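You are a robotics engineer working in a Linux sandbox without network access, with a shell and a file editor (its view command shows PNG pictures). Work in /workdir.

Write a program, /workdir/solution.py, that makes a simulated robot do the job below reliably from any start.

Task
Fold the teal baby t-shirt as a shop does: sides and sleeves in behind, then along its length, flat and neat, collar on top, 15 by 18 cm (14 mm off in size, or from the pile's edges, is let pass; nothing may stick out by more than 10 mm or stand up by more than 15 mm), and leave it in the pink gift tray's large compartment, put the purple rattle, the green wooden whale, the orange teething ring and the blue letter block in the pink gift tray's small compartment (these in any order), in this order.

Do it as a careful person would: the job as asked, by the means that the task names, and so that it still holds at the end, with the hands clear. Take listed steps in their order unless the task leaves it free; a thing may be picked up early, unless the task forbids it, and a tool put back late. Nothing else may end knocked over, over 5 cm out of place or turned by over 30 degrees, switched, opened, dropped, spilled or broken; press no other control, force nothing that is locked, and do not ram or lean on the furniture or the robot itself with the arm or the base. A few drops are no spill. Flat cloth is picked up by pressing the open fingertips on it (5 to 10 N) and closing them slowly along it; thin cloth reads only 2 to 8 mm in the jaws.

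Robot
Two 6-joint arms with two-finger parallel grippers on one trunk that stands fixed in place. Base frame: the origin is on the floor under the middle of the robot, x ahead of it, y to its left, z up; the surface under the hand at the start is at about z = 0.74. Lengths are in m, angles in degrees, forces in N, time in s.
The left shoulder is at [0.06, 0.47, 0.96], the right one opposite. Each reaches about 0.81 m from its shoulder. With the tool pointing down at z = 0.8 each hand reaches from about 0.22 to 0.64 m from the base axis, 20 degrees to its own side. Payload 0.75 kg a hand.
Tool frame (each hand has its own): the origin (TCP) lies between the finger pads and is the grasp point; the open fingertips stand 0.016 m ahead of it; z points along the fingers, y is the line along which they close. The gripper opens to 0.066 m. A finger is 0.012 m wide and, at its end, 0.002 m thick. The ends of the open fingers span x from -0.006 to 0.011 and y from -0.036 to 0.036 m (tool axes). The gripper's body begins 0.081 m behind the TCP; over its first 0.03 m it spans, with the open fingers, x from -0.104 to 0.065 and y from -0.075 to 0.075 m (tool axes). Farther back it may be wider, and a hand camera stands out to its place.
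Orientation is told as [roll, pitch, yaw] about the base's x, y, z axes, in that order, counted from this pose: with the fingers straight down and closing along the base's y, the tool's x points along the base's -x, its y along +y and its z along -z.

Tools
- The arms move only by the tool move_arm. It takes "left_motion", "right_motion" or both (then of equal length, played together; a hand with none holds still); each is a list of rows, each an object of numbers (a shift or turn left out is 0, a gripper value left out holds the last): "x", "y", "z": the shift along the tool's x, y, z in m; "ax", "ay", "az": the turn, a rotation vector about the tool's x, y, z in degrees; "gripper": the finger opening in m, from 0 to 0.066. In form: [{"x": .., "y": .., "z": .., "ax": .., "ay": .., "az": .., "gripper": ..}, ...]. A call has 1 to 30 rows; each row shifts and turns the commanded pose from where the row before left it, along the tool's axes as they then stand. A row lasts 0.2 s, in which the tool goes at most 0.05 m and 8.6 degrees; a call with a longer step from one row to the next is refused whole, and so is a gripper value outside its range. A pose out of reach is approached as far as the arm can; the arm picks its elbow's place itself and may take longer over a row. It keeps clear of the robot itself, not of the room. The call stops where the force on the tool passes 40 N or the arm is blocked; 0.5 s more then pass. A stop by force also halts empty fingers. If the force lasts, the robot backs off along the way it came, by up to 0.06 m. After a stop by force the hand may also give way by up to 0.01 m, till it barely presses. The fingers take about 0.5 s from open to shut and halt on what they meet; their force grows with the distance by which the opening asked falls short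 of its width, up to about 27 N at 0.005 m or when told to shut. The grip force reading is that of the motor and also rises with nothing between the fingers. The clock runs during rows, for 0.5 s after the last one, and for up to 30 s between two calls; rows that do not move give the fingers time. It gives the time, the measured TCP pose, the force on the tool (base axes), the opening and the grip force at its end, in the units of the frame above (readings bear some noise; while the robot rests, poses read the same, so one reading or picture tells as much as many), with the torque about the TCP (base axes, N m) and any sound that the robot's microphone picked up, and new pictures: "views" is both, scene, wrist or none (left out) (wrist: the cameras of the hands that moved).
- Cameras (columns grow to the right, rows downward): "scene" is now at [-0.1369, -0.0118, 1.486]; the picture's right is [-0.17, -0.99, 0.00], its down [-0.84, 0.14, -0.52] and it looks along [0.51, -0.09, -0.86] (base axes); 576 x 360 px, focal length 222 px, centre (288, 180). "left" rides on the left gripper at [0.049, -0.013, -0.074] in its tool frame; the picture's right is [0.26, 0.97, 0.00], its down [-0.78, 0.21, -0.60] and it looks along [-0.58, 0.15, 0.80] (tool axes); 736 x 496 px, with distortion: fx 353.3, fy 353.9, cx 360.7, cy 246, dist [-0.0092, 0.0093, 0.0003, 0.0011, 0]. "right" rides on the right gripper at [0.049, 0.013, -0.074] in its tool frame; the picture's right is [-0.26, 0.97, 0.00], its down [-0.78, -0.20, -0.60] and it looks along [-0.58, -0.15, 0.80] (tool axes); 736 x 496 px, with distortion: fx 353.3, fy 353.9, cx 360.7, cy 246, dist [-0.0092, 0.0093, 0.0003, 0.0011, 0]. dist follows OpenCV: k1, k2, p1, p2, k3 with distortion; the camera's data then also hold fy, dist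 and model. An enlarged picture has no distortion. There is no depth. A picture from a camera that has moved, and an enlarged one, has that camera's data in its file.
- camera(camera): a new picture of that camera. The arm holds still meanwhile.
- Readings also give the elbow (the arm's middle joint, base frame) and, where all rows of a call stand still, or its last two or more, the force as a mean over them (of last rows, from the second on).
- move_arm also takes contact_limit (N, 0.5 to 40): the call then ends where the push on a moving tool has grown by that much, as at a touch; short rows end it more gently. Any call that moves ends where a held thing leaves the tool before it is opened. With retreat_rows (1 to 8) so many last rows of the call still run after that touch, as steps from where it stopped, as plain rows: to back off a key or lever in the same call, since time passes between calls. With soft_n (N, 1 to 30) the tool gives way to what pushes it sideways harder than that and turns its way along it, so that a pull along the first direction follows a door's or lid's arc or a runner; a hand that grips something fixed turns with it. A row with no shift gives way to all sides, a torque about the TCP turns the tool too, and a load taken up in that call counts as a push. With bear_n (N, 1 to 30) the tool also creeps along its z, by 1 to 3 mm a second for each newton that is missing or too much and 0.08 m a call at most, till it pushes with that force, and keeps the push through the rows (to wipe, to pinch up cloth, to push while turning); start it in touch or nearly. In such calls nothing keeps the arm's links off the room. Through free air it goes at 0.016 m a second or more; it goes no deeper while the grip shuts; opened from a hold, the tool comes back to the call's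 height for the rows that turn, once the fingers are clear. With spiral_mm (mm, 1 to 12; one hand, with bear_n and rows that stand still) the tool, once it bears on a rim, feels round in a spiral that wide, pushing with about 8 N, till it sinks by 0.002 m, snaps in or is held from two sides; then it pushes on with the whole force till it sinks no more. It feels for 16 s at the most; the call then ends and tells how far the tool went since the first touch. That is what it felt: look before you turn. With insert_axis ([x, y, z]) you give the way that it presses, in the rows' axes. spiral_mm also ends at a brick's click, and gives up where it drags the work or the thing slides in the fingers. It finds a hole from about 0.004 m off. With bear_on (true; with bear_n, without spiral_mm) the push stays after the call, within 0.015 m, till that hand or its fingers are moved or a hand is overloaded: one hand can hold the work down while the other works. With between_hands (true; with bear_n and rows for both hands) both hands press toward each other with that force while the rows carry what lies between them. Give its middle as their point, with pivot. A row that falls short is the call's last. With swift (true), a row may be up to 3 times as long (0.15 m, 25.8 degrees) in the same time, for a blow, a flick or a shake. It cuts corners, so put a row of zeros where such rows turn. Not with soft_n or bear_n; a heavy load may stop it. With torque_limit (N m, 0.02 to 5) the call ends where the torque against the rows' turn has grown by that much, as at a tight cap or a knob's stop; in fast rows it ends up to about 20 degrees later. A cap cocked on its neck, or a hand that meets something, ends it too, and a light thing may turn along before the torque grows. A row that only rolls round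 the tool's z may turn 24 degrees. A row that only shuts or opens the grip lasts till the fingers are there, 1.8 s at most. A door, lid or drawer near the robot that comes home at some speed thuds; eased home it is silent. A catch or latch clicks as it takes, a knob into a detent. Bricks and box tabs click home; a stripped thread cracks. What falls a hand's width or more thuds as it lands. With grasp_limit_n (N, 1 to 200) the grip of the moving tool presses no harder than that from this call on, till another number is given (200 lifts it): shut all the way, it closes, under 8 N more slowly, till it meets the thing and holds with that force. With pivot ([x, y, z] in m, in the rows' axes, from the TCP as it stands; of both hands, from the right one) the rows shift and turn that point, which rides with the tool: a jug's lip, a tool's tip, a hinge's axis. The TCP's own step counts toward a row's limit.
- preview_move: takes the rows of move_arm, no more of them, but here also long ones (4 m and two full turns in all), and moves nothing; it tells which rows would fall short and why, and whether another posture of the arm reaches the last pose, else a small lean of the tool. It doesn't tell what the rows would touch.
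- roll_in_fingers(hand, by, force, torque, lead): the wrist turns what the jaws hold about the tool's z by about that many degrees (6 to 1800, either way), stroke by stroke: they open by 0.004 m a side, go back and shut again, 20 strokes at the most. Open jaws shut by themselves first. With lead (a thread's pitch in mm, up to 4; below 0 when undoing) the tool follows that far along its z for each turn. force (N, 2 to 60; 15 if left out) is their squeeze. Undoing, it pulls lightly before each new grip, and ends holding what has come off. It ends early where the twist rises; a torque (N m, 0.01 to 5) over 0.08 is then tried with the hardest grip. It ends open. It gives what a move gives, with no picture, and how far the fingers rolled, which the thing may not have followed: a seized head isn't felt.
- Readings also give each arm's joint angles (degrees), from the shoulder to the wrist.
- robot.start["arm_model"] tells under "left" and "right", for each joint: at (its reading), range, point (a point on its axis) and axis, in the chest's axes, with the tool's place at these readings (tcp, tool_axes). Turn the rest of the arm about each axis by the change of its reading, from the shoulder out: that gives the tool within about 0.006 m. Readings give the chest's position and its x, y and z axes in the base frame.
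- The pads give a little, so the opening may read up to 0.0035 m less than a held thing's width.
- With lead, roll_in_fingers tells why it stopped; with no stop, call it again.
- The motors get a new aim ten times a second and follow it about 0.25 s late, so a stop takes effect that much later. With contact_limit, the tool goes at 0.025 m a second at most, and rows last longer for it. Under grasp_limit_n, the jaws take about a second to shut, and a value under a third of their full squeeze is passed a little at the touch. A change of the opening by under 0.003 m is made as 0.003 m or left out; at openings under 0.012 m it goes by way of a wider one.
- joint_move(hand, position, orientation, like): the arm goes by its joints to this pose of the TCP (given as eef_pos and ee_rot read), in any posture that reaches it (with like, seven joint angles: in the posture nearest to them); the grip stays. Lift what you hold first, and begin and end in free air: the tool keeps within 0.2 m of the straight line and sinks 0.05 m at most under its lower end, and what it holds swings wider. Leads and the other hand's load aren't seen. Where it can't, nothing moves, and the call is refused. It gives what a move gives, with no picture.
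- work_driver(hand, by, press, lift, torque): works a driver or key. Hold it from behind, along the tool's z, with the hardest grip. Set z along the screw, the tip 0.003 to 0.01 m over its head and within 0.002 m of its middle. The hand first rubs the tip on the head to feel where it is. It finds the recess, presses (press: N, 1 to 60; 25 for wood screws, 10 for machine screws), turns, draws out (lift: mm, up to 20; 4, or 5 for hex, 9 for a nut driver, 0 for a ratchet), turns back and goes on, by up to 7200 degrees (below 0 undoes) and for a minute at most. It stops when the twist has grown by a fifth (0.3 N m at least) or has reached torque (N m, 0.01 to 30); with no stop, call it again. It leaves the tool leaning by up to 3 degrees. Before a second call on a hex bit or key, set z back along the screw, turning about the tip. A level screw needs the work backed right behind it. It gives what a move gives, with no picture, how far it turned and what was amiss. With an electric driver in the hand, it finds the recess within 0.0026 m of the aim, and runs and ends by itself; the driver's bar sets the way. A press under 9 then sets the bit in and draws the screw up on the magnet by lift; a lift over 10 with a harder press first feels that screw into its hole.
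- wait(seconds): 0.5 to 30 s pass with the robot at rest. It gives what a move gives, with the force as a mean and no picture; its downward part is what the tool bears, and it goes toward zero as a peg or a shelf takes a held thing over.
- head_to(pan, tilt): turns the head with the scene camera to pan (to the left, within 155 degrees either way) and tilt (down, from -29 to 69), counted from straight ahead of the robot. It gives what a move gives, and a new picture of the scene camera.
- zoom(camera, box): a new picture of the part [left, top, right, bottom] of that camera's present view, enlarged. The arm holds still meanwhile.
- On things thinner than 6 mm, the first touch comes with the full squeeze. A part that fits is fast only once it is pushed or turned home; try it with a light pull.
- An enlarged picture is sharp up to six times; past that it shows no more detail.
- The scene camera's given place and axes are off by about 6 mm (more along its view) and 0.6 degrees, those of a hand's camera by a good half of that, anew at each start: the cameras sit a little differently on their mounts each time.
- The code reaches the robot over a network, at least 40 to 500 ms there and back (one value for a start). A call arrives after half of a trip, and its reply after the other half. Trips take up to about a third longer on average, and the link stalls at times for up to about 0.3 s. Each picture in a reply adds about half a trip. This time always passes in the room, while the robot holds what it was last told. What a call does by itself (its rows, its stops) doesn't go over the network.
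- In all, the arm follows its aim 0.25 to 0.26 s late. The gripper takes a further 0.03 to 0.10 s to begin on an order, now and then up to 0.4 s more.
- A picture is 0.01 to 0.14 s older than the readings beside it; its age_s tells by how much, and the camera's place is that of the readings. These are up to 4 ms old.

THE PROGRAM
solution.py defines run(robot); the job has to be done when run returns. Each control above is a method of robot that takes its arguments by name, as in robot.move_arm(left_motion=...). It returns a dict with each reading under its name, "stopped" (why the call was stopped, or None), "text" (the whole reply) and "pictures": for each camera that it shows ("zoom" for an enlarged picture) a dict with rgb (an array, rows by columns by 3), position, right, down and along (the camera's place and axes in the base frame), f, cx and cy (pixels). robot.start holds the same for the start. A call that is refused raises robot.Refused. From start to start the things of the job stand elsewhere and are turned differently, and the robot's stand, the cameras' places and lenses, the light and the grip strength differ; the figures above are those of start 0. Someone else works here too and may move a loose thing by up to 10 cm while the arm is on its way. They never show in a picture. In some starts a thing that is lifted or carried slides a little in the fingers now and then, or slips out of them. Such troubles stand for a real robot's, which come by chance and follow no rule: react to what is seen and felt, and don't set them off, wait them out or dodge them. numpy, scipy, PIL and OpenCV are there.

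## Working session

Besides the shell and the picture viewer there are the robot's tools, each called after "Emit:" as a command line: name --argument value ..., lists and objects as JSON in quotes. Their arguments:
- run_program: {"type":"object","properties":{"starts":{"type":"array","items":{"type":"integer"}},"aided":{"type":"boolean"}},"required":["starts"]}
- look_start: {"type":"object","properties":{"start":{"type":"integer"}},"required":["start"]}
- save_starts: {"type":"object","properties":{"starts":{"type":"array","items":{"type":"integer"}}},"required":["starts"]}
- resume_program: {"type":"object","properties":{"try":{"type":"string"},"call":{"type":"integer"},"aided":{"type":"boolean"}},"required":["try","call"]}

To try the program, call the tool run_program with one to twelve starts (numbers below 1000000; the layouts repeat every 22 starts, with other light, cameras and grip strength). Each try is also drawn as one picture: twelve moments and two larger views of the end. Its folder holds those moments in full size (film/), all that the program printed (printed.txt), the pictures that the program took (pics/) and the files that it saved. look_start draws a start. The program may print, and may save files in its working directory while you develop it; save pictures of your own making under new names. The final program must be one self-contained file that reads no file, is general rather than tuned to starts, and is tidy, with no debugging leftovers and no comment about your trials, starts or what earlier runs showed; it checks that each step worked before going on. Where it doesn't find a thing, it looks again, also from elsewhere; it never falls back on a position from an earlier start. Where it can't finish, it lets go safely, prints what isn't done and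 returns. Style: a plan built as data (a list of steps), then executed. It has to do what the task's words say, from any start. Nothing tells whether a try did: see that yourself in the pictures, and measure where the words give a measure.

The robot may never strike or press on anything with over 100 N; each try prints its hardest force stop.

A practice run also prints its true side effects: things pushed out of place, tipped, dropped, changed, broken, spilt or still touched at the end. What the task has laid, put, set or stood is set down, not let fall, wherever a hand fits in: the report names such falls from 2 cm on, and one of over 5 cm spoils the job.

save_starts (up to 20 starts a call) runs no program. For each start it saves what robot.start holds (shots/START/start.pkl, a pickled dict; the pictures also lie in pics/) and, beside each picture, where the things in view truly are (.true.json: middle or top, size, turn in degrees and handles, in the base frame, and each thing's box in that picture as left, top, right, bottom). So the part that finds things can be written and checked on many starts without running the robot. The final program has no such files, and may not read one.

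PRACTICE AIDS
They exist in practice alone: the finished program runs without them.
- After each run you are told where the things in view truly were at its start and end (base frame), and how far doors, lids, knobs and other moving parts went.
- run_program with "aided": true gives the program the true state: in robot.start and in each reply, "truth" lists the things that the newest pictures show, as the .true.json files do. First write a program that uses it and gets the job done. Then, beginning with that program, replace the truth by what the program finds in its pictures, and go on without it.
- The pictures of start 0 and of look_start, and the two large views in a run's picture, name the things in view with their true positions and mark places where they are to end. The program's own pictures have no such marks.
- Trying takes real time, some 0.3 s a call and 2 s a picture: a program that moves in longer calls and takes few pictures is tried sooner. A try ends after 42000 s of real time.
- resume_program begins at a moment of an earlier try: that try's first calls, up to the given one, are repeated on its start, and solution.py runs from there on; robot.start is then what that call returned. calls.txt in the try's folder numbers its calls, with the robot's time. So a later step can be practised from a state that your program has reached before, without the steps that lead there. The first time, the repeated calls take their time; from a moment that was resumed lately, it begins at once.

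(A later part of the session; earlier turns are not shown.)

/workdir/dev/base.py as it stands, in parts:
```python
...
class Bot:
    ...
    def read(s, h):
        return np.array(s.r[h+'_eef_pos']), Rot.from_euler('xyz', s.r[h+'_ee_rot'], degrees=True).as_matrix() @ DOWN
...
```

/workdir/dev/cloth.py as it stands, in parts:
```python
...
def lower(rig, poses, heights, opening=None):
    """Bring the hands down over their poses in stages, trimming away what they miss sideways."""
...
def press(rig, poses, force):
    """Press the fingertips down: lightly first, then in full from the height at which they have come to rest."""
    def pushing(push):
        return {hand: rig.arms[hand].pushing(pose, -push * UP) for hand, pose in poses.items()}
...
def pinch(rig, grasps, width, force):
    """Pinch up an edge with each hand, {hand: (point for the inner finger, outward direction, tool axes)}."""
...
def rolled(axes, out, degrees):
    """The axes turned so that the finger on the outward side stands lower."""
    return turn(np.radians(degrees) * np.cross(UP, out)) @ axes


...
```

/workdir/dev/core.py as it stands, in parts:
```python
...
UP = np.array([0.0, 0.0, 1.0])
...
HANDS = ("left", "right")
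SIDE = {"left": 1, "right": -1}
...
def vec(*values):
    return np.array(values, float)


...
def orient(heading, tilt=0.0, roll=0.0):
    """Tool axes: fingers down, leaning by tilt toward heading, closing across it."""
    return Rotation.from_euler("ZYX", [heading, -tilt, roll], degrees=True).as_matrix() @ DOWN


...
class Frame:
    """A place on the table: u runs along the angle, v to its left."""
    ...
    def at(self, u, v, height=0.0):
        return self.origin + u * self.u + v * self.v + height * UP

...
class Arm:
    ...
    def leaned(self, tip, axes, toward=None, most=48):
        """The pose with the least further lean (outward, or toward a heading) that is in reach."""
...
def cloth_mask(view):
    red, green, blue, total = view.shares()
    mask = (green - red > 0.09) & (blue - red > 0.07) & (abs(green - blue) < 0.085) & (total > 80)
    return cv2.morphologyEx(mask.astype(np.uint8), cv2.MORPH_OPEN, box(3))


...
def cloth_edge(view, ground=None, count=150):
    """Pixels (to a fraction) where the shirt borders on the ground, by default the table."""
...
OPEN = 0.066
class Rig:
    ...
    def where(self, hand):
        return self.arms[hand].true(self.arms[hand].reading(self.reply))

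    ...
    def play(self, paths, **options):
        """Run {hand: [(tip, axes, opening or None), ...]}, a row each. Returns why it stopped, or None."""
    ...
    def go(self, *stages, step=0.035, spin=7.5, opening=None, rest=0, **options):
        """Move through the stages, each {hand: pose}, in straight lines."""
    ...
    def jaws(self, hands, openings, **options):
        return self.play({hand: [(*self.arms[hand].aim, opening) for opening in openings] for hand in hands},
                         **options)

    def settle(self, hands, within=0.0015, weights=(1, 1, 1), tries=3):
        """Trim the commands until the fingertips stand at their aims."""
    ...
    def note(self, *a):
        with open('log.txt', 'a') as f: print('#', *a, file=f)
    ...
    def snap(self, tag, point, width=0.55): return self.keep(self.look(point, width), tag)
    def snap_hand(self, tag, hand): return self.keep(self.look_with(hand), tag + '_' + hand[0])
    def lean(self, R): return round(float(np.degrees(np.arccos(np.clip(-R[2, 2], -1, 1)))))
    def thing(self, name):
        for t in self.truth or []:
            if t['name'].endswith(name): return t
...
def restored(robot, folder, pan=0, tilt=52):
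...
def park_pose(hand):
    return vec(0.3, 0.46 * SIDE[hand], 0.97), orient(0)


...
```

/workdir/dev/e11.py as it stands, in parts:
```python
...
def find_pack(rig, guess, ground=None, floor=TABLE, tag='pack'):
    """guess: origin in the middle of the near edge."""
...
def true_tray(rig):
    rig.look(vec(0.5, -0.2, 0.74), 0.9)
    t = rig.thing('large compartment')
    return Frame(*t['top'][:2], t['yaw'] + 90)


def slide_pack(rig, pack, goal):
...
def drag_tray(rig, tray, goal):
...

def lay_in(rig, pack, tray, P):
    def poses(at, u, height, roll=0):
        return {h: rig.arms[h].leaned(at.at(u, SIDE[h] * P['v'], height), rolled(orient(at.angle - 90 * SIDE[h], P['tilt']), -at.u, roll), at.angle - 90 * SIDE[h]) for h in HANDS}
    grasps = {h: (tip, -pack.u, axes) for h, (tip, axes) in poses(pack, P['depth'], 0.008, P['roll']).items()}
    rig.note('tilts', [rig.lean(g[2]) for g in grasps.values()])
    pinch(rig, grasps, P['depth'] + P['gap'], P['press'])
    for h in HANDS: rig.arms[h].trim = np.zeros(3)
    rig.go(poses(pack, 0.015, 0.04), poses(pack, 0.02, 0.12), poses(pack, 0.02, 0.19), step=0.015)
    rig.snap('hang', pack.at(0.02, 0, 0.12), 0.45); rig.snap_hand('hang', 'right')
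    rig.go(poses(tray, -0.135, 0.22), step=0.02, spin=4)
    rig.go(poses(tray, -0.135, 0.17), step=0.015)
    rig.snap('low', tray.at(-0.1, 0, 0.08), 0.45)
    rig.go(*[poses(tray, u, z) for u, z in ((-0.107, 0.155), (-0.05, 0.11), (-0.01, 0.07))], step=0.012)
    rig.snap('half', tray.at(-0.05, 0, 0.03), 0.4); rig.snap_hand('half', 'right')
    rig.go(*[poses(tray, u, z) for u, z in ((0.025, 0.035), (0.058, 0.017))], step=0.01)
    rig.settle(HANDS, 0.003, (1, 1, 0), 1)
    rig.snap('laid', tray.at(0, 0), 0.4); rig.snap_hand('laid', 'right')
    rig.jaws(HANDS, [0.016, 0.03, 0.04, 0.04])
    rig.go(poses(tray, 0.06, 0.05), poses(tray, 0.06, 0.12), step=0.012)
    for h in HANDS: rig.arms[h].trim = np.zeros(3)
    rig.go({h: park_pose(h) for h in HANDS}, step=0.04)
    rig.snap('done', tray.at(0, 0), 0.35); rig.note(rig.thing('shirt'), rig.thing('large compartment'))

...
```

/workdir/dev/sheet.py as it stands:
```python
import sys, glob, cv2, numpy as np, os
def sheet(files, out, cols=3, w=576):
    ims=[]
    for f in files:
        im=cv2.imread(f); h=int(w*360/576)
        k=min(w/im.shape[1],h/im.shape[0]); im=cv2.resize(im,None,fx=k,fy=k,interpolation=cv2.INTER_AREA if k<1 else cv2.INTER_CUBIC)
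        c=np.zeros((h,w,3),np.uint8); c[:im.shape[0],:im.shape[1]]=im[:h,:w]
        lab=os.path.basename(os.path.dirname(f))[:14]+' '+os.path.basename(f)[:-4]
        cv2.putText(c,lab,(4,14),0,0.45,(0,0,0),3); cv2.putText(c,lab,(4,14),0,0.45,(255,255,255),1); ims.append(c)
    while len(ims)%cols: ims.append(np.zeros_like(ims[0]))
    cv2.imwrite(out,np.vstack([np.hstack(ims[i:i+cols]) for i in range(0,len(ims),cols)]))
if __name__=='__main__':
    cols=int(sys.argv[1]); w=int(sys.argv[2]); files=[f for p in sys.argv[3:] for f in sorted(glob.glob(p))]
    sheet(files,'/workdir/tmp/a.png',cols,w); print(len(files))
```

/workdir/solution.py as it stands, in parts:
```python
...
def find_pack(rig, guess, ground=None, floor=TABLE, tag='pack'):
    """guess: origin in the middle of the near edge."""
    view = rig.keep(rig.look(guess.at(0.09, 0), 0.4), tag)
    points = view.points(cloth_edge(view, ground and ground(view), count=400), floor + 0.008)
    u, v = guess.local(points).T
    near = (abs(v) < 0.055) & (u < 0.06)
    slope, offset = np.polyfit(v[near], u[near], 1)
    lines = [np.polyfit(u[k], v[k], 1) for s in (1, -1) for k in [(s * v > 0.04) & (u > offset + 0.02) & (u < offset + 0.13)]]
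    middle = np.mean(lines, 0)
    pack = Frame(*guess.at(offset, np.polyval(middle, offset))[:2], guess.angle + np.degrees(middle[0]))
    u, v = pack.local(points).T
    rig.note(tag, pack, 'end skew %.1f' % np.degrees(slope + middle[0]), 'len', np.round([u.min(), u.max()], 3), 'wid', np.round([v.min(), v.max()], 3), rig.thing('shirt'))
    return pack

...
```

```bash
cd /workdir && cut -c1-400 runs/015_start114/log.txt | grep -v '^lower' && python3 dev/sheet.py 4 440 'runs/015_start114/d0*.jpg'
```

```text
# pack Frame(0.4472, 0.0185, -7.9) end skew 3.3 len [-0.004  0.179] wid [-0.078  0.079] {'name': 'teal baby t-shirt', 'centre': [0.518, 0.009, 0.752], 'corners': [[0.603, -0.075, 0.758], [0.616, 0.071, 0.76], [0.459, 0.088, 0.765], [0.441, -0.054, 0.744]], 'top_z': 0.778, 'own_corners': [[0.612, -0.044, 0.745], [0.619, 0.038, 0.747], [0.51, -0.043, 0.749], [0.534, 0.056, 0.752]], 'lies_open': 0.26
press     w15 t163.8 | l [530  18 753] e[ 5 -4  8] r[ 0 -1  0] F[ 1 -1  6] o66.0 g0 
press     w25 t165.1 | l [530  19 752] e[ 6 -6 12] r[-1 -1  0] F[-9  9  9] o66.0 g0 
slide_pac w53 t168.3 | l [451 124 749] e[  4 -11   3] r[ 0 -1  0] F[ 8 -8  6] o66.0 g0 
slide_pac w59 t169.0 | l [450 129 749] e[  2 -13   3] r[ 0 -1  0] F[ 8 -9  5] o66.0 g0 
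slide_pac w67 t170.6 | l [447 137 816] e[ -3   5 -16] r[1 1 0] F[ 0  0 -5] o66.0 g0 
slide_pac w69 t173.2 | l [299 459 967] e[-1 -1 -3] r[0 0 0] F[7 0 1] o66.0 g0 
# pack Frame(0.3634, 0.1259, -0.3) end skew 2.2 len [-0.002  0.178] wid [-0.079  0.079] {'name': 'teal baby t-shirt', 'centre': [0.438, 0.125, 0.752], 'corners': [[0.369, 0.052, 0.745], [0.533, 0.052, 0.758], [0.528, 0.198, 0.76], [0.369, 0.195, 0.766]], 'top_z': 0.777, 'own_corners': [[0.538, 0.083, 0.745], [0.534, 0.166, 0.747], [0.436, 0.072, 0.748], [0.447, 0.174, 0.75]], 'lies_open': 0.26, 'n
drag_tray w73 t180.3 | r [ 497 -461  769] e[ 4  0 -1] r[1 0 0] F[-2  0  2] o2.6 g17 
drag_tray w79 t185.4 | r [ 433 -184  771] e[ 3 -6  1] r[0 0 0] F[-8 -5  2] o2.6 g16 
settle    w80 t186.2 | r [ 431 -179  771] e[ 1 -1  1] r[ 0  0 -1] F[-6 -6  0] o2.6 g16 
drag_tray w81 t187.3 | r [ 431 -178  771] e[1 1 1] r[0 0 0] F[-7 -5  1] o23.7 g0 
drag_tray w81 t188.9 | r [ 429 -179  849] e[ -1  -1 -11] r[-1  1  0] F[ 0  0 -5] o23.7 g0 
drag_tray w83 t191.3 | r [ 303 -458  968] e[ 3  2 -2] r[1 0 0] F[ 5 -1  1] o23.7 g0 
# Frame(0.4530, -0.3750, 13.0) Frame(0.4090, -0.0830, -1.0)
# tilts [31, 31]
press     w110 t199.4 | l [373 174 750] e[ 1 -4  5] r[-1 -1  0] F[-3  3  8] o40.0 g0 | r [374  77 751] e[ 3  5 10] r[1 0 0] F[-3 -4  5] o39.6 g0 
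press     w125 t200.7 | l [373 174 750] e[ 4 -7  9] r[-1 -1  0] F[-2  2 12] o40.2 g0 | r [373  76 749] e[ 7 11 17] r[ 2 -1  0] F[0 2 8] o39.6 g1 
pinch     w161 t203.3 | l [377 174 752] e[ 8 -7 11] r[-1 -2  0] F[-1  1 11] o7.9 g23 | r [374  76 751] e[ 7 11 19] r[ 2 -1  0] F[-1 -1 10] o7.5 g24 
lay_in    w210 t207.1 | l [379 177 919] e[ -5   1 -11] r[1 1 0] F[ 1 -1 -6] o7.2 g22 | r [379  74 911] e[ -4  -1 -19] r[-1  1  0] F[ 0  2 -6] o6.8 g21 
lay_in    w236 t210.2 | l [274 -27 956] e[-1  4 -4] r[ 0 -1  0] F[-5  8 -1] o7.2 g22 | r [ 273 -130  958] e[ 0  0 -2] r[0 0 0] F[4 6 0] o6.8 g21 
lay_in    w247 t211.6 | l [277 -31 912] e[ 2 -1  2] r[ 0 -1  0] F[ 0 -2  2] o7.2 g22 | r [ 272 -131  916] e[-1  0  6] r[1 0 0] F[1 0 3] o6.8 g22 
lay_in    w282 t215.3 | l [398 -31 808] e[-2  2 -2] r[1 0 0] F[-7  8  1] o7.2 g21 | r [ 392 -133  811] e[-6  0  1] r[0 1 0] F[-6 -3  2] o6.8 g21 
lay_in    w315 t217.8 | l [465 -38 761] e[-3 -4  4] r[0 0 0] F[-11  10   6] o7.4 g22 | r [ 460 -129  760] e[-6  5  3] r[1 0 0] F[-9 -3  5] o6.8 g21 
settle    w326 t218.6 | l [467 -37 761] e[-1 -3  4] r[0 0 0] F[-12   8   6] o7.4 g22 | r [ 466 -132  761] e[0 2 4] r[1 0 0] F[-8 -2  6] o6.8 g22 
lay_in    w353 t221.2 | l [472 -33 760] e[4 1 3] r[0 0 0] F[-5  3  4] o39.6 g0 | r [ 470 -137  759] e[ 4 -3  2] r[0 0 0] F[-6 -2  4] o39.8 g0 
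lay_in    w365 t223.6 | l [471 -25 836] e[  1   9 -24] r[2 1 0] F[ 1 -1 -6] o39.6 g0 | r [ 469 -140  846] e[  0  -6 -14] r[0 2 0] F[ 0  0 -4] o39.8 g0 
lay_in    w367 t226.9 | l [302 460 965] e[ 2  0 -5] r[-1  0  0] F[6 0 1] o39.6 g0 | r [ 300 -458  967] e[ 0  2 -3] r[1 0 0] F[7 0 0] o39.8 g0 
# {'name': 'teal baby t-shirt', 'centre': [0.419, -0.086, 0.756], 'corners': [[0.482, -0.156, 0.77], [0.491, -0.017, 0.761], [0.334, -0.013, 0.764], [0.346, -0.168, 0.748]], 'top_z': 0.779, 'own_corners': [[0.345, -0.157, 0.758], [0.338, -0.032, 0.752], [0.404, -0.138, 0.759], [0.395, -0.042, 0.753]], 'lies_open': 0.28, 'neck': [0.328, -0.08, 0.746]} {'name': "pink gift tray's large compartment", 
drag_tray w379 t234.5 | r [ 427 -174  774] e[3 1 4] r[1 0 0] F[0 0 3] o2.6 g17 
drag_tray w393 t239.4 | r [ 494 -454  772] e[0 7 2] r[1 0 0] F[-7  2  6] o2.6 g17 
settle    w395 t240.2 | r [ 493 -456  772] e[0 6 2] r[1 0 1] F[-4  3  6] o2.6 g18 
drag_tray w398 t241.2 | r [ 493 -466  770] e[ 0 -5  0] r[1 0 0] F[-3  0  3] o23.7 g0 
drag_tray w399 t242.8 | r [ 489 -467  845] e[ -5  -5 -15] r[1 2 0] F[ 0  0 -4] o23.7 g0 
drag_tray w400 t244.5 | r [ 301 -461  967] e[ 1 -1 -3] r[1 0 0] F[6 0 1] o23.7 g0 
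# Frame(0.4490, -0.3700, 14.0)
# {'name': 'teal baby t-shirt', 'centre': [0.462, -0.372, 0.756], 'corners': [[0.412, -0.471, 0.749], [0.542, -0.423, 0.77], [0.515, -0.286, 0.76], [0.36, -0.323, 0.764]], 'top_z': 0.78, 'own_corners': [[0.409, -0.461, 0.759], [0.37, -0.341, 0.752], [0.462, -0.426, 0.758], [0.428, -0.335, 0.753]], 'lies_open': 0.28, 'neck': [0.372, -0.39, 0.746]}
18
```

View /workdir/tmp/a.png

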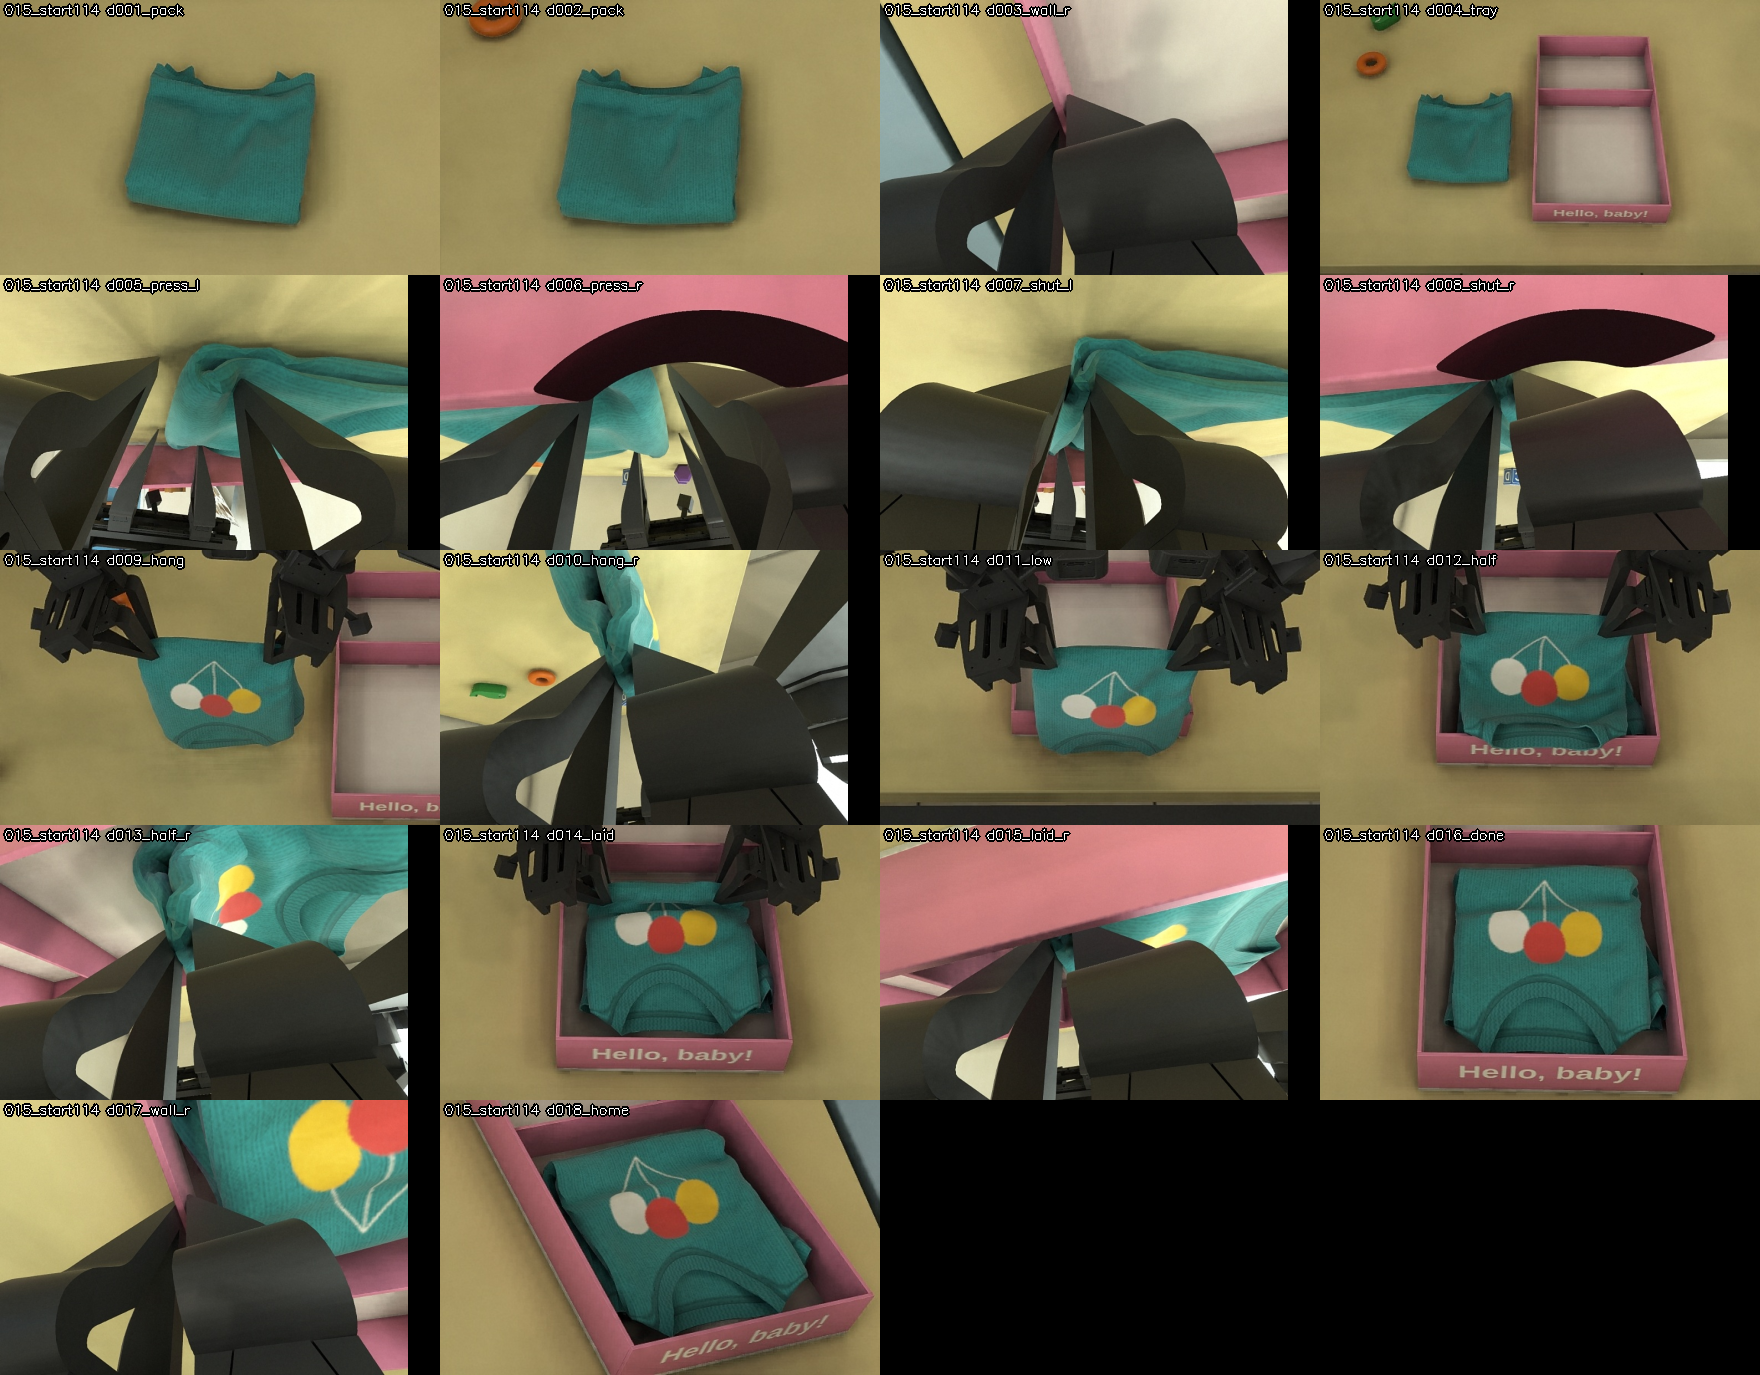

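```bash
cd /workdir && python3 - <<'E'
s=open('dev/e11.py').read()
s=s[:s.index('def lay_in')]+'''
def stereo(rig, at, tag):
    h = 'right'; arm = rig.arms[h]
    for du, dv in ((0.02, 0), (0.06, 0.03), (0.02, -0.05), (-0.02, 0.02)):
        rig.go({h: arm.leaned(at.at(0.06 + du, dv, 0.13), orient(15, 25))}, step=0.04, rest=1, opening=OPEN); rig.snap_hand(tag, h)
    rig.go({h: park_pose(h)}, step=0.04)

def lay_in(rig, pack, tray, P):
    def poses(at, u, height, roll=0):
        return {h: rig.arms[h].leaned(at.at(u, SIDE[h] * P['v'], height), rolled(orient(at.angle - 90 * SIDE[h], P['tilt']), at.u, roll), at.angle - 90 * SIDE[h]) for h in HANDS}
    u = 0.18 - P['depth']
    grasps = {h: (tip, pack.u, axes) for h, (tip, axes) in poses(pack, u, 0.008, P['roll']).items()}
    rig.note('tilts', [rig.lean(g[2]) for g in grasps.values()])
    pinch(rig, grasps, P['depth'] + P['gap'], P['press'])
    for h in HANDS: rig.arms[h].trim = np.zeros(3)
    rig.go(poses(pack, u + 0.008, 0.04), poses(pack, u - 0.02, 0.12), poses(pack, u - 0.04, 0.19), step=0.015)
    rig.snap('hang', pack.at(0.1, 0, 0.12), 0.45); rig.snap_hand('hang', 'right')
    rig.go(poses(pack, u - 0.04, 0.225), poses(tray, 0.06, 0.22), step=0.02, spin=4)
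    rig.go(poses(tray, 0.075, 0.19), poses(tray, 0.09, 0.165), step=0.015)
    rig.snap('low', tray.at(0.08, 0, 0.08), 0.45)
    rig.go(*[poses(tray, u, z) for u, z in ((0.07, 0.145), (0.03, 0.12), (-0.015, 0.075), (-0.045, 0.035), (-0.06, 0.017))], step=0.012)
    rig.settle(HANDS, 0.003, (1, 1, 0), 1)
    rig.snap('laid', tray.at(0, 0), 0.4); rig.snap_hand('laid', 'right')
    rig.jaws(HANDS, [0.016, 0.03, 0.04, 0.04])
    rig.go(poses(tray, -0.064, 0.05), poses(tray, -0.064, 0.12), step=0.012)
    for h in HANDS: rig.arms[h].trim = np.zeros(3)
    rig.go({h: park_pose(h) for h in HANDS}, step=0.04)
    rig.snap('done', tray.at(0, 0), 0.35); rig.note(rig.thing('shirt'), rig.thing('large compartment'))

def run(robot):
    rig = restored(robot, '014_start114')
    pack = find_pack(rig, Frame(0.4473, 0.0186, -7.8))
    goal = Frame(0.262, 0.092, 0)
    slide_pack(rig, pack, goal)
    pack = find_pack(rig, goal)
    home = true_tray(rig)
    drag_tray(rig, home, Frame(0.36, pack.at(0.15, 0)[1] - 0.197, 0))
    tray = true_tray(rig); rig.note(home, tray); rig.snap('tray', vec(0.45, 0, 0.74), 0.7)
    lay_in(rig, pack, tray, dict(depth=0.036, gap=0.01, roll=9, press=8, v=0.05, tilt=29))
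    stereo(rig, tray, 'stereo')
'''
open('dev/e12.py','w').write(s)
E
cat dev/core.py dev/cloth.py dev/e12.py > solution.py && python3 -c "import ast;ast.parse(open('solution.py').read())"
```

```text
(no output)
```

Emit:
resume_program --try "014_start114" --call 101 --aided true

```text
start 114: the program crashed; ended at 174 s after 11 calls; force stops 0; side effects: none; picture: runs/016_start114/film.png
truly, at the start (base frame, m): pink gift tray's large compartment top [0.453, -0.375, 0.744], turned -77.0 degrees; teal baby t-shirt middle [0.443, 0.006, 0.742], its own corners (two of the hem, then the upper outer ends) [[0.261, -0.13, 0.742], [0.26, 0.139, 0.744], [0.529, 0.215, 0.743], [0.531, -0.203, 0.743]], the middle of its top edge [0.603, 0.007, 0.742], 100% lying open; purple rattle middle [0.358, 0.433, 0.756], turned 87.0 degrees; pink gift tray's small compartment top [0.616, -0.339, 0.744], turned -77.0 degrees; green wooden whale middle [0.73, 0.289, 0.75], turned 135.0 degrees; orange teething ring middle [0.611, 0.297, 0.748], turned -146.0 degrees; blue letter block middle [0.475, 0.469, 0.758], turned -139.0 degrees
truly, at the end (base frame, m): pink gift tray's large compartment top [0.453, -0.375, 0.744], turned -77.0 degrees; teal baby t-shirt middle [0.331, 0.095, 0.752], its own corners (two of the hem, then the upper outer ends) [[0.432, 0.055, 0.745], [0.427, 0.137, 0.747], [0.33, 0.043, 0.749], [0.34, 0.144, 0.751]], the middle of its top edge [0.415, 0.099, 0.742], 26% lying open; purple rattle middle [0.358, 0.433, 0.756], turned 87.0 degrees; pink gift tray's small compartment top [0.616, -0.339, 0.744], turned -77.0 degrees; green wooden whale middle [0.73, 0.289, 0.75], turned 135.0 degrees; orange teething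 ring middle [0.611, 0.297, 0.748], turned -146.0 degrees; blue letter block middle [0.475, 0.469, 0.758], turned -139.0 degrees; pink gift tray middle [0.51, -0.362, 0.765], turned -77.0 degrees; blue marble box middle [0.34, -0.755, 0.758], turned -85.0 degrees; green puzzle box middle [0.44, -0.755, 0.758], turned -93.0 degrees
Traceback (most recent call last):
  File "solution.py", line 751, in run
    pack = find_pack(rig, goal)
  File "solution.py", line 678, in find_pack
    slope, offset = np.polyfit(v[near], u[near], 1)
                    ~~~~~~~~~~^^^^^^^^^^^^^^^^^^^^^
TypeError: expected non-empty vector for x
```

```bash
cd /workdir && cut -c1-400 runs/016_start114/log.txt | grep -v '^lower\|^drag\|^slide\|^stereo' && python3 dev/sheet.py 4 400 'runs/016_start114/d00[4-9]*.jpg' 'runs/016_start114/d01[0-5]*.jpg'
```

```text
# pack Frame(0.4470, 0.0185, -7.9) end skew 2.8 len [-0.004  0.179] wid [-0.078  0.079] {'name': 'teal baby t-shirt', 'centre': [0.518, 0.009, 0.752], 'corners': [[0.603, -0.075, 0.758], [0.616, 0.071, 0.76], [0.459, 0.088, 0.765], [0.441, -0.054, 0.744]], 'top_z': 0.778, 'own_corners': [[0.612, -0.044, 0.745], [0.619, 0.038, 0.747], [0.51, -0.043, 0.749], [0.534, 0.056, 0.752]], 'lies_open': 0.26
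press     w17 t163.8 | l [531  19 753] e[ 6 -3  8] r[ 0 -1  0] F[-9 10  7] o66.0 g0 
press     w28 t164.9 | l [531  19 752] e[ 8 -6 11] r[-1 -1  0] F[ 5 -4  9] o66.0 g0 Traceback (most recent call last):
  File "/workdir/dev/sheet.py", line 14, in <module>
    sheet(files,'/workdir/tmp/a.png',cols,w); print(len(files))
    ~~~~~^^^^^^^^^^^^^^^^^^^^^^^^^^^^^^^^^^^
  File "/workdir/dev/sheet.py", line 11, in sheet
    cv2.imwrite(out,np.vstack([np.hstack(ims[i:i+cols]) for i in range(0,len(ims),cols)]))
                    ~~~~~~~~~^^^^^^^^^^^^^^^^^^^^^^^^^^^^^^^^^^^^^^^^^^^^^^^^^^^^^^^^^^^^
    return _nx.concatenate(arrs, 0, dtype=dtype, casting=casting)
           ~~~~~~~~~~~~~~~^^^^^^^^^^^^^^^^^^^^^^^^^^^^^^^^^^^^^^^
ValueError: need at least one array to concatenate
```

View /workdir/tmp/a.png

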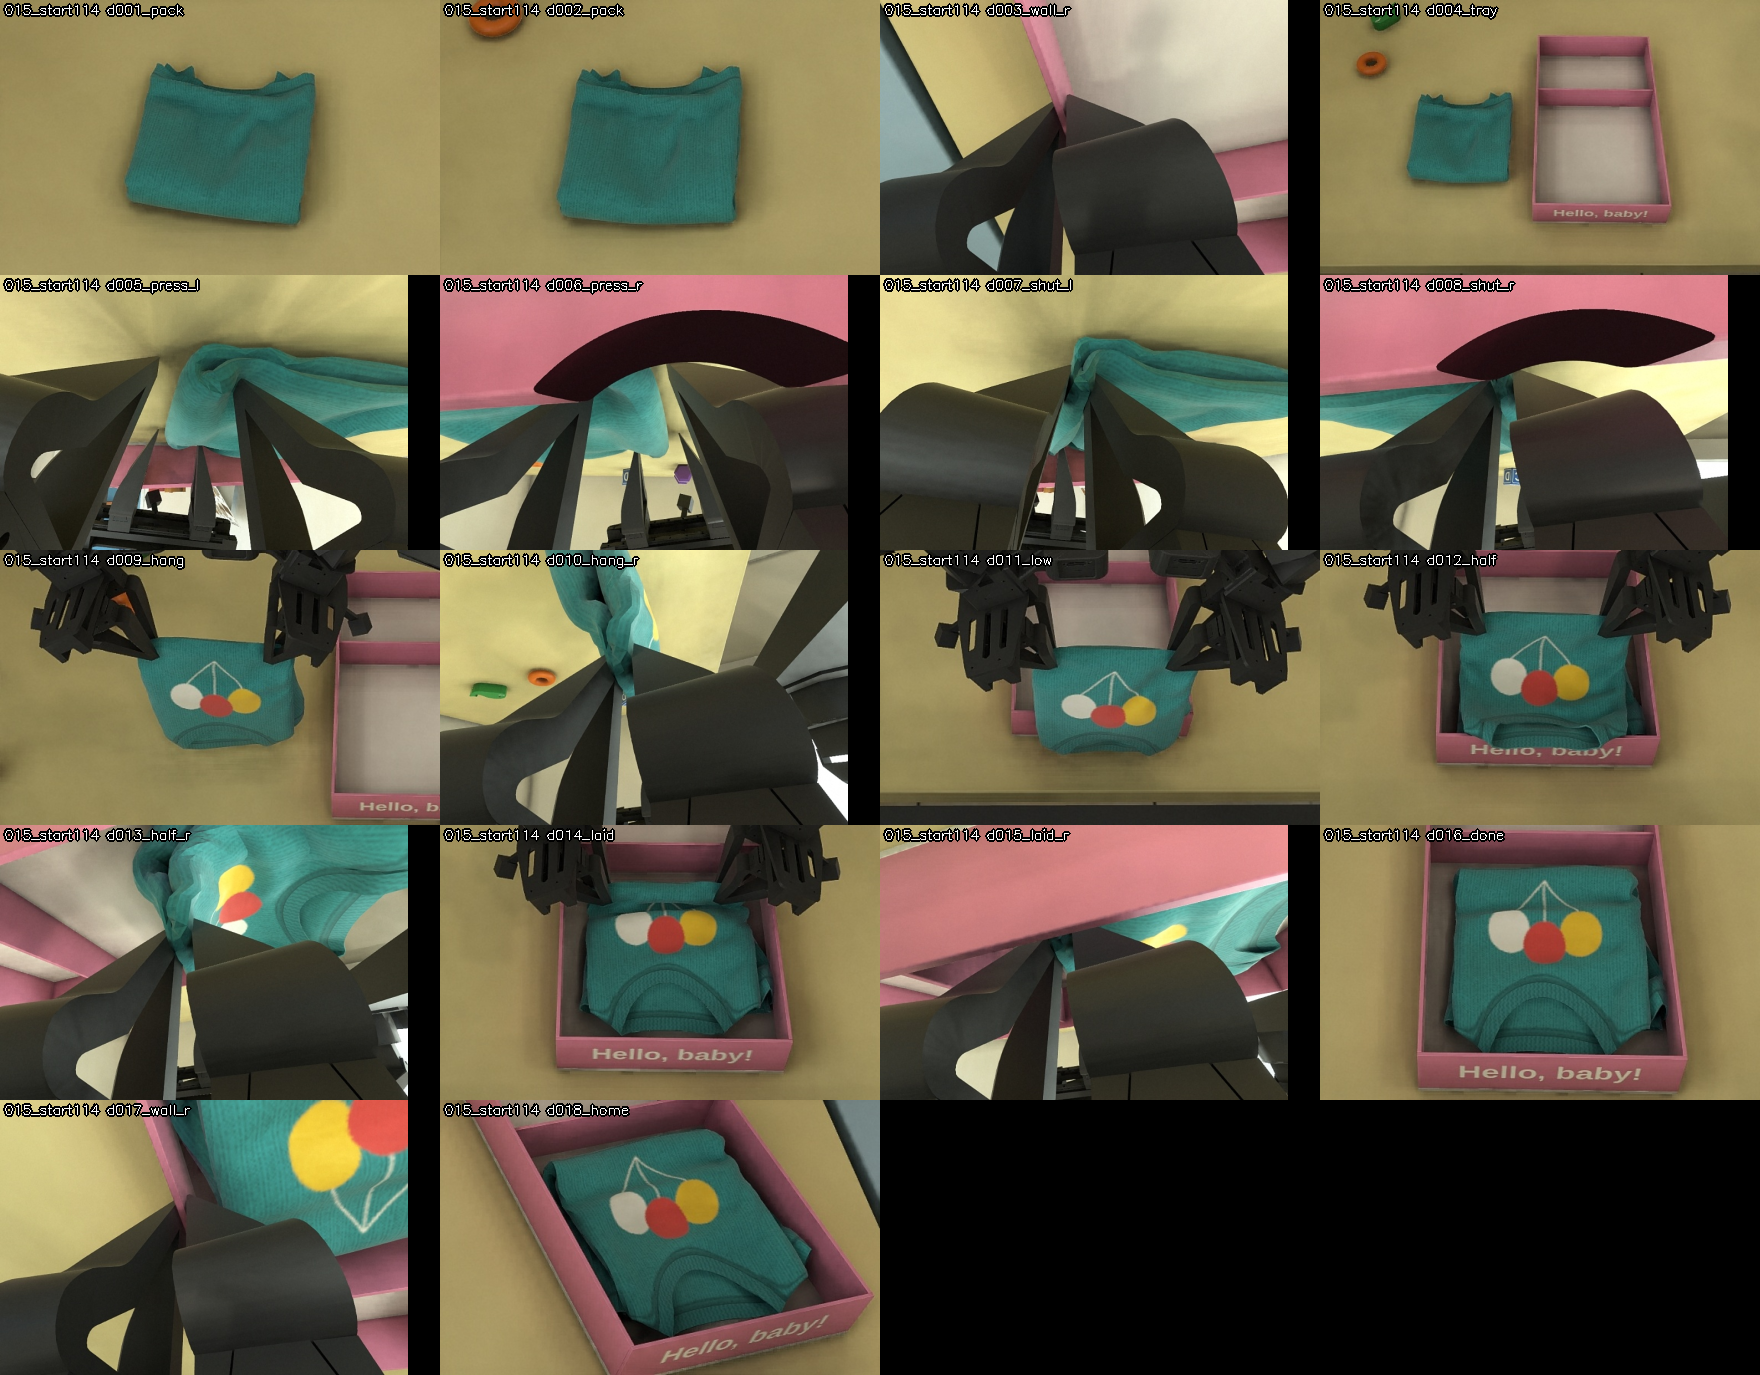

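```bash
cd /workdir && sed -i '1a import os\nif os.path.exists("/workdir/tmp/a.png"): os.remove("/workdir/tmp/a.png")' dev/sheet.py && python3 - <<'E'
s=open('dev/e12.py').read()
s=s.replace("cloth_edge(view, ground and ground(view), count=400)","cloth_edge(view, 1 - cloth_mask(view), count=400)")
s=s.replace("""    pack = find_pack(rig, Frame(0.4473, 0.0186, -7.8))
    goal = Frame(0.262, 0.092, 0)
    slide_pack(rig, pack, goal)
""","    goal = Frame(0.262, 0.092, 0)\n").replace("'014_start114'","'016_start114'")
open('dev/e12.py','w').write(s)
E
cat dev/core.py dev/cloth.py dev/e12.py > solution.py; tail -3 runs/016_start114/calls.txt
```

```text
110 171.5 s move_arm
111 174.1 s move_arm
112 174.2 s zoom
```

Emit:
resume_program --try "016_start114" --call 111 --aided true

```text
start 114: the program ran to its end; ended at 238 s after 48 calls; force stops 0; side effects: none; picture: runs/017_start114/film.png
truly, at the start (base frame, m): pink gift tray's large compartment top [0.453, -0.375, 0.744], turned -77.0 degrees; teal baby t-shirt middle [0.443, 0.006, 0.742], its own corners (two of the hem, then the upper outer ends) [[0.261, -0.13, 0.742], [0.26, 0.139, 0.744], [0.529, 0.215, 0.743], [0.531, -0.203, 0.743]], the middle of its top edge [0.603, 0.007, 0.742], 100% lying open; purple rattle middle [0.358, 0.433, 0.756], turned 87.0 degrees; pink gift tray's small compartment top [0.616, -0.339, 0.744], turned -77.0 degrees; green wooden whale middle [0.73, 0.289, 0.75], turned 135.0 degrees; orange teething ring middle [0.611, 0.297, 0.748], turned -146.0 degrees; blue letter block middle [0.475, 0.469, 0.758], turned -139.0 degrees
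truly, at the end (base frame, m): pink gift tray's large compartment top [0.35, -0.098, 0.744], turned -92.0 degrees; teal baby t-shirt middle [0.386, -0.015, 0.771], its own corners (two of the hem, then the upper outer ends) [[0.305, -0.148, 0.762], [0.302, -0.047, 0.757], [0.361, 0.018, 0.772], [0.437, 0.038, 0.744]], the middle of its top edge [0.436, 0.064, 0.742], 27% lying open; purple rattle middle [0.358, 0.433, 0.756], turned 87.0 degrees; pink gift tray's small compartment top [0.517, -0.103, 0.744], turned -92.0 degrees; green wooden whale middle [0.73, 0.289, 0.75], turned 135.0 degrees; orange teething ring middle [0.611, 0.297, 0.748], turned -146.0 degrees; blue letter block middle [0.475, 0.469, 0.758], turned -139.0 degrees; blue marble box middle [0.34, -0.755, 0.758], turned -85.0 degrees; green puzzle box middle [0.44, -0.755, 0.758], turned -93.0 degrees; pink gift tray middle [0.408, -0.1, 0.765], turned -92.0 degrees
```

```bash
cd /workdir && cut -c1-400 runs/017_start114/log.txt | grep -v '^lower\|^drag\|^slide\|^stereo' && python3 dev/sheet.py 4 400 'runs/017_start114/d00[3-9]*.jpg' 'runs/017_start114/d01[0-4]*.jpg'
```

```text
# pack Frame(0.2565, 0.0957, 0.2) end skew 1.8 len [-0.002  0.177] wid [-0.078  0.078] {'name': 'teal baby t-shirt', 'centre': [0.331, 0.095, 0.752], 'corners': [[0.263, 0.022, 0.745], [0.427, 0.024, 0.759], [0.421, 0.17, 0.76], [0.262, 0.165, 0.765]], 'top_z': 0.778, 'own_corners': [[0.432, 0.055, 0.745], [0.427, 0.137, 0.747], [0.33, 0.043, 0.749], [0.34, 0.144, 0.751]], 'lies_open': 0.26, 'neck
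settle    w11 t188.1 | r [ 380 -196  771] e[ 0 -1  1] r[0 0 0] F[-6 -6  1] o2.6 g16 
# Frame(0.4530, -0.3750, 13.0) Frame(0.3580, -0.1000, -1.0)
# tilts [30, 30]
press     w34 t200.8 | l [425 144 750] e[ 3 -5  6] r[-1  0  1] F[-3  3  9] o45.8 g0 | r [424  47 748] e[1 5 8] r[1 0 0] F[-2 -3  8] o45.2 g0 
press     w43 t202.2 | l [425 145 749] e[  6 -10  12] r[-2 -1  0] F[-2  1 13] o45.6 g0 | r [424  47 748] e[ 2 13 20] r[ 2 -1  0] F[-4 -1 12] o45.2 g0 
pinch     w83 t206.0 | l [424 144 749] e[  6 -11  13] r[-1 -1  0] F[-1  0 14] o3.4 g33 | r [424  47 748] e[ 3 13 20] r[ 2 -1  0] F[-1  0 12] o3.8 g33 
lay_in    w114 t209.8 | l [359 150 918] e[ -1   4 -12] r[1 1 0] F[ 0 -1 -6] o3.1 g33 | r [360  42 913] e[ -1  -4 -17] r[-1  1  0] F[ 0  1 -6] o3.6 g33 
lay_in    w137 t213.1 | l [419 -47 959] e[ 0  4 -1] r[0 0 0] F[-10  12  -3] o3.1 g33 | r [ 417 -150  951] e[ 0  1 -9] r[0 1 0] F[ 9  6 -3] o3.6 g33 
lay_in    w147 t214.7 | l [448 -48 904] e[-1  4 -1] r[1 0 0] F[-12  11   0] o3.1 g33 | r [ 442 -152  906] e[-6  0  1] r[0 1 0] F[-6 -3  1] o3.6 g33 
lay_in    w181 t219.4 | l [306 -49 765] e[7 0 8] r[-1 -1  0] F[ 2 -2  5] o3.1 g32 | r [ 300 -145  763] e[2 4 6] r[1 0 0] F[1 1 2] o3.6 g33 
settle    w188 t220.2 | l [302 -50 763] e[ 3 -1  6] r[-1 -1  1] F[ 4 -7  4] o3.2 g33 | r [ 295 -149  760] e[-2  0  3] r[1 0 0] F[2 2 0] o3.6 g33 
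lay_in    w201 t221.9 | l [297 -48 759] e[-2  1  2] r[ 0 -1  0] F[ 3 -4  3] o39.8 g0 | r [ 295 -150  759] e[-3 -1  2] r[0 0 0] F[1 1 1] o39.6 g0 
lay_in    w209 t224.3 | l [288 -41 842] e[ -6   8 -18] r[2 0 0] F[ 0  0 -5] o39.9 g0 | r [ 287 -155  853] e[-6 -6 -7] r[-1  1  0] F[ 0 -1 -6] o39.6 g0 
lay_in    w211 t227.8 | l [296 461 961] e[-4  1 -9] r[-1  0  0] F[ 1  0 -4] o39.9 g0 | r [ 296 -458  966] e[-4  2 -4] r[1 0 0] F[-4  0 -2] o39.6 g0 
# {'name': 'teal baby t-shirt', 'centre': [0.386, -0.015, 0.771], 'corners': [[0.305, -0.173, 0.757], [0.466, 0.043, 0.774], [0.45, 0.125, 0.755], [0.283, -0.134, 0.761]], 'top_z': 0.819, 'own_corners': [[0.305, -0.148, 0.762], [0.302, -0.047, 0.757], [0.361, 0.018, 0.772], [0.437, 0.038, 0.744]], 'lies_open': 0.27, 'neck': [0.436, 0.064, 0.742]} {'name': "pink gift tray's large compartment", 'top
12
```

View /workdir/tmp/a.png

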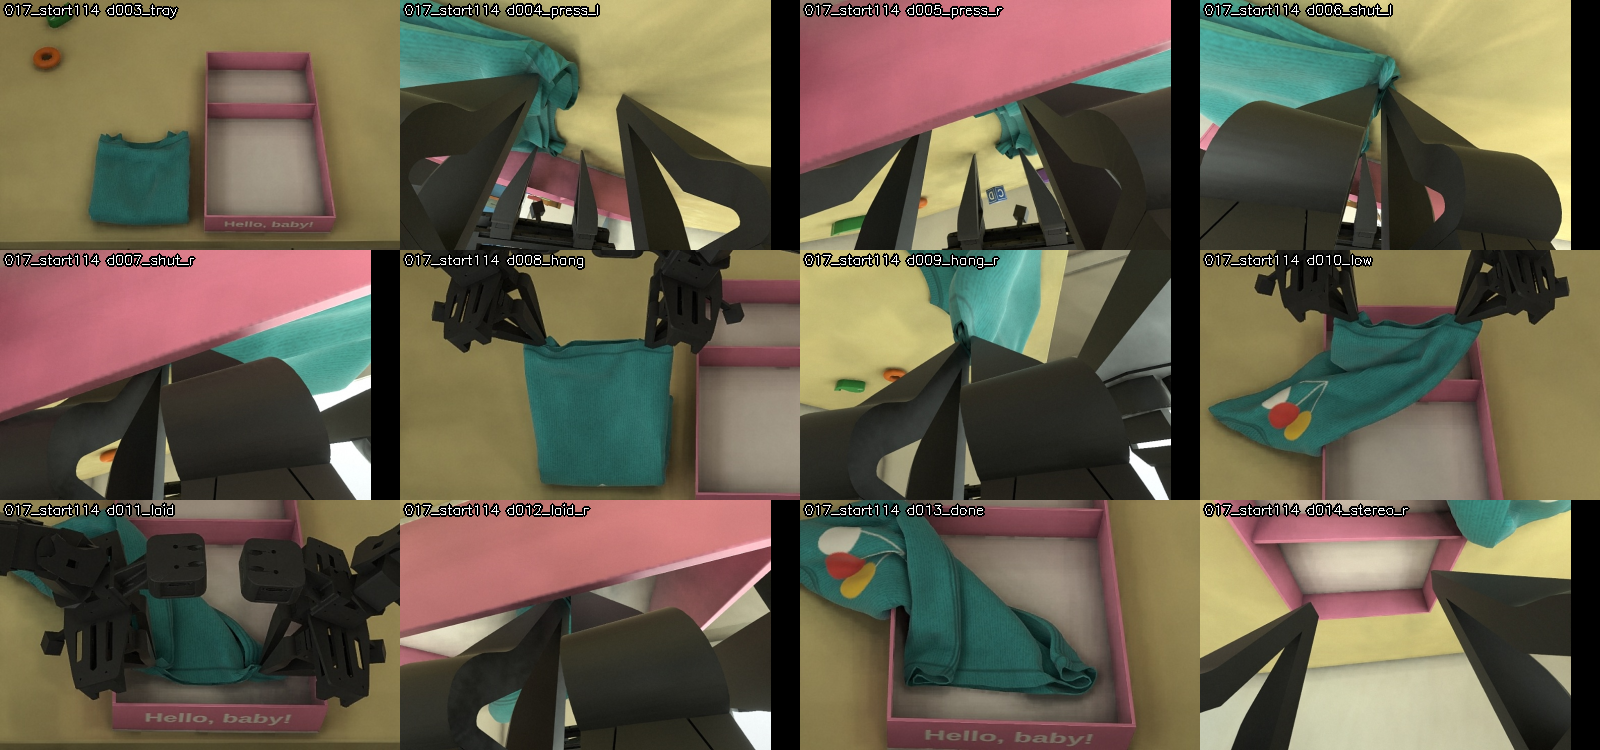

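```bash
cd /workdir && python3 - <<'E'
s=open('dev/e12.py').read()
a=s.index("    u = 0.18 - P['depth']"); b=s.index("    for h in HANDS: rig.arms[h].trim = np.zeros(3)\n    rig.go(poses(pack, u + 0.008")
s=s[:a]+'''    u = P['edge'] - P['depth']; width = P['depth'] + P['gap']
    def roll(o): return min(P['most'], np.degrees(np.arcsin(min(1, P['thick'] / o))))
    def at(o): return poses(pack, u + width / 2 - P['creep'] * (width - o) / 2, 0.003 + o / 2 * np.sin(np.radians(roll(o))), roll(o))
    rig.note('tilts', [rig.lean(g[1]) for g in at(width).values()], [rig.lean(g[1]) for g in at(0.02).values()])
    lower(rig, at(width), [0.036, 0.02, 0.009], width)
    press(rig, at(width), P['press'])
    dz = {h: rig.where(h)[0][2] - at(width)[h][0][2] - 0.001 for h in HANDS}; rig.note(dz)
    rig.snap_hand('press', 'left')
    steps = np.arange(width - 0.004, 0.011, -0.004)
    for part in np.array_split(steps, 3):
        rig.play({h: [(*rig.arms[h].pushing((at(o)[h][0] + dz[h] * UP, at(o)[h][1]), -P['press'] * UP), o) for o in part] for h in HANDS})
        rig.snap_hand('o%d' % (part[-1] * 1000), 'left')
    rig.jaws(HANDS, [0, 0])
    rig.snap_hand('shut', 'left')
    for h in HANDS: rig.arms[h].trim = np.zeros(3)
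    rig.go(poses(pack, u + 0.008, 0.04), step=0.012)
    rig.snap_hand('up', 'left')
    if min(map(rig.opening, HANDS)) < 0.005: return
'''+s[b:].replace("rig.go(poses(pack, u + 0.008, 0.04), poses","rig.go(poses")
s=s[:s.index('def run(')]+'''def run(robot):
    rig = restored(robot, '017_start114')
    pack, tray = Frame(0.2565, 0.0957, 0.2), Frame(0.3580, -0.1000, -1.0)
    lay_in(rig, pack, tray, dict(edge=0.172, depth=0.038, gap=0.007, thick=0.0085, most=18, creep=0, press=8, v=0.05, tilt=29))
'''
s=s.replace("rig.note(rig.thing('shirt'), rig.thing('large compartment'))","rig.note(rig.thing('shirt'), rig.thing('large compartment'))\n    stereo(rig, Frame(*tray.at(-0.1, 0)[:2], tray.angle), 'stereo')")
open('dev/e13.py','w').write(s)
E
cat dev/core.py dev/cloth.py dev/e13.py > solution.py; sed -n '122,130p' runs/017_start114/calls.txt
```

```text
122 189.2 s move_arm
123 190.8 s move_arm
124 193.0 s move_arm
125 193.0 s zoom
126 193.1 s zoom
127 197.3 s move_arm
128 198.3 s move_arm
129 199.3 s move_arm
130 200.8 s move_arm
```

Emit:
resume_program --try "017_start114" --call 124 --aided true

```text
start 114: the program ran to its end; ended at 212 s after 17 calls; force stops 0; side effects: baby tee is still touched; picture: runs/018_start114/film.png
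truly, at the start (base frame, m): pink gift tray's large compartment top [0.453, -0.375, 0.744], turned -77.0 degrees; teal baby t-shirt middle [0.443, 0.006, 0.742], its own corners (two of the hem, then the upper outer ends) [[0.261, -0.13, 0.742], [0.26, 0.139, 0.744], [0.529, 0.215, 0.743], [0.531, -0.203, 0.743]], the middle of its top edge [0.603, 0.007, 0.742], 100% lying open; purple rattle middle [0.358, 0.433, 0.756], turned 87.0 degrees; pink gift tray's small compartment top [0.616, -0.339, 0.744], turned -77.0 degrees; green wooden whale middle [0.73, 0.289, 0.75], turned 135.0 degrees; orange teething ring middle [0.611, 0.297, 0.748], turned -146.0 degrees; blue letter block middle [0.475, 0.469, 0.758], turned -139.0 degrees
truly, at the end (base frame, m): pink gift tray's large compartment top [0.357, -0.106, 0.744], turned -91.0 degrees; teal baby t-shirt middle [0.341, 0.094, 0.753], its own corners (two of the hem, then the upper outer ends) [[0.404, 0.049, 0.767], [0.405, 0.143, 0.776], [0.341, 0.042, 0.748], [0.353, 0.143, 0.75]], the middle of its top edge [0.425, 0.094, 0.742], 26% lying open; purple rattle middle [0.358, 0.433, 0.756], turned 87.0 degrees; pink gift tray's small compartment top [0.524, -0.109, 0.744], turned -91.0 degrees; green wooden whale middle [0.73, 0.289, 0.75], turned 135.0 degrees; blue letter block middle [0.475, 0.469, 0.758], turned -139.0 degrees; pink gift tray middle [0.415, -0.107, 0.765], turned -91.0 degrees
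```

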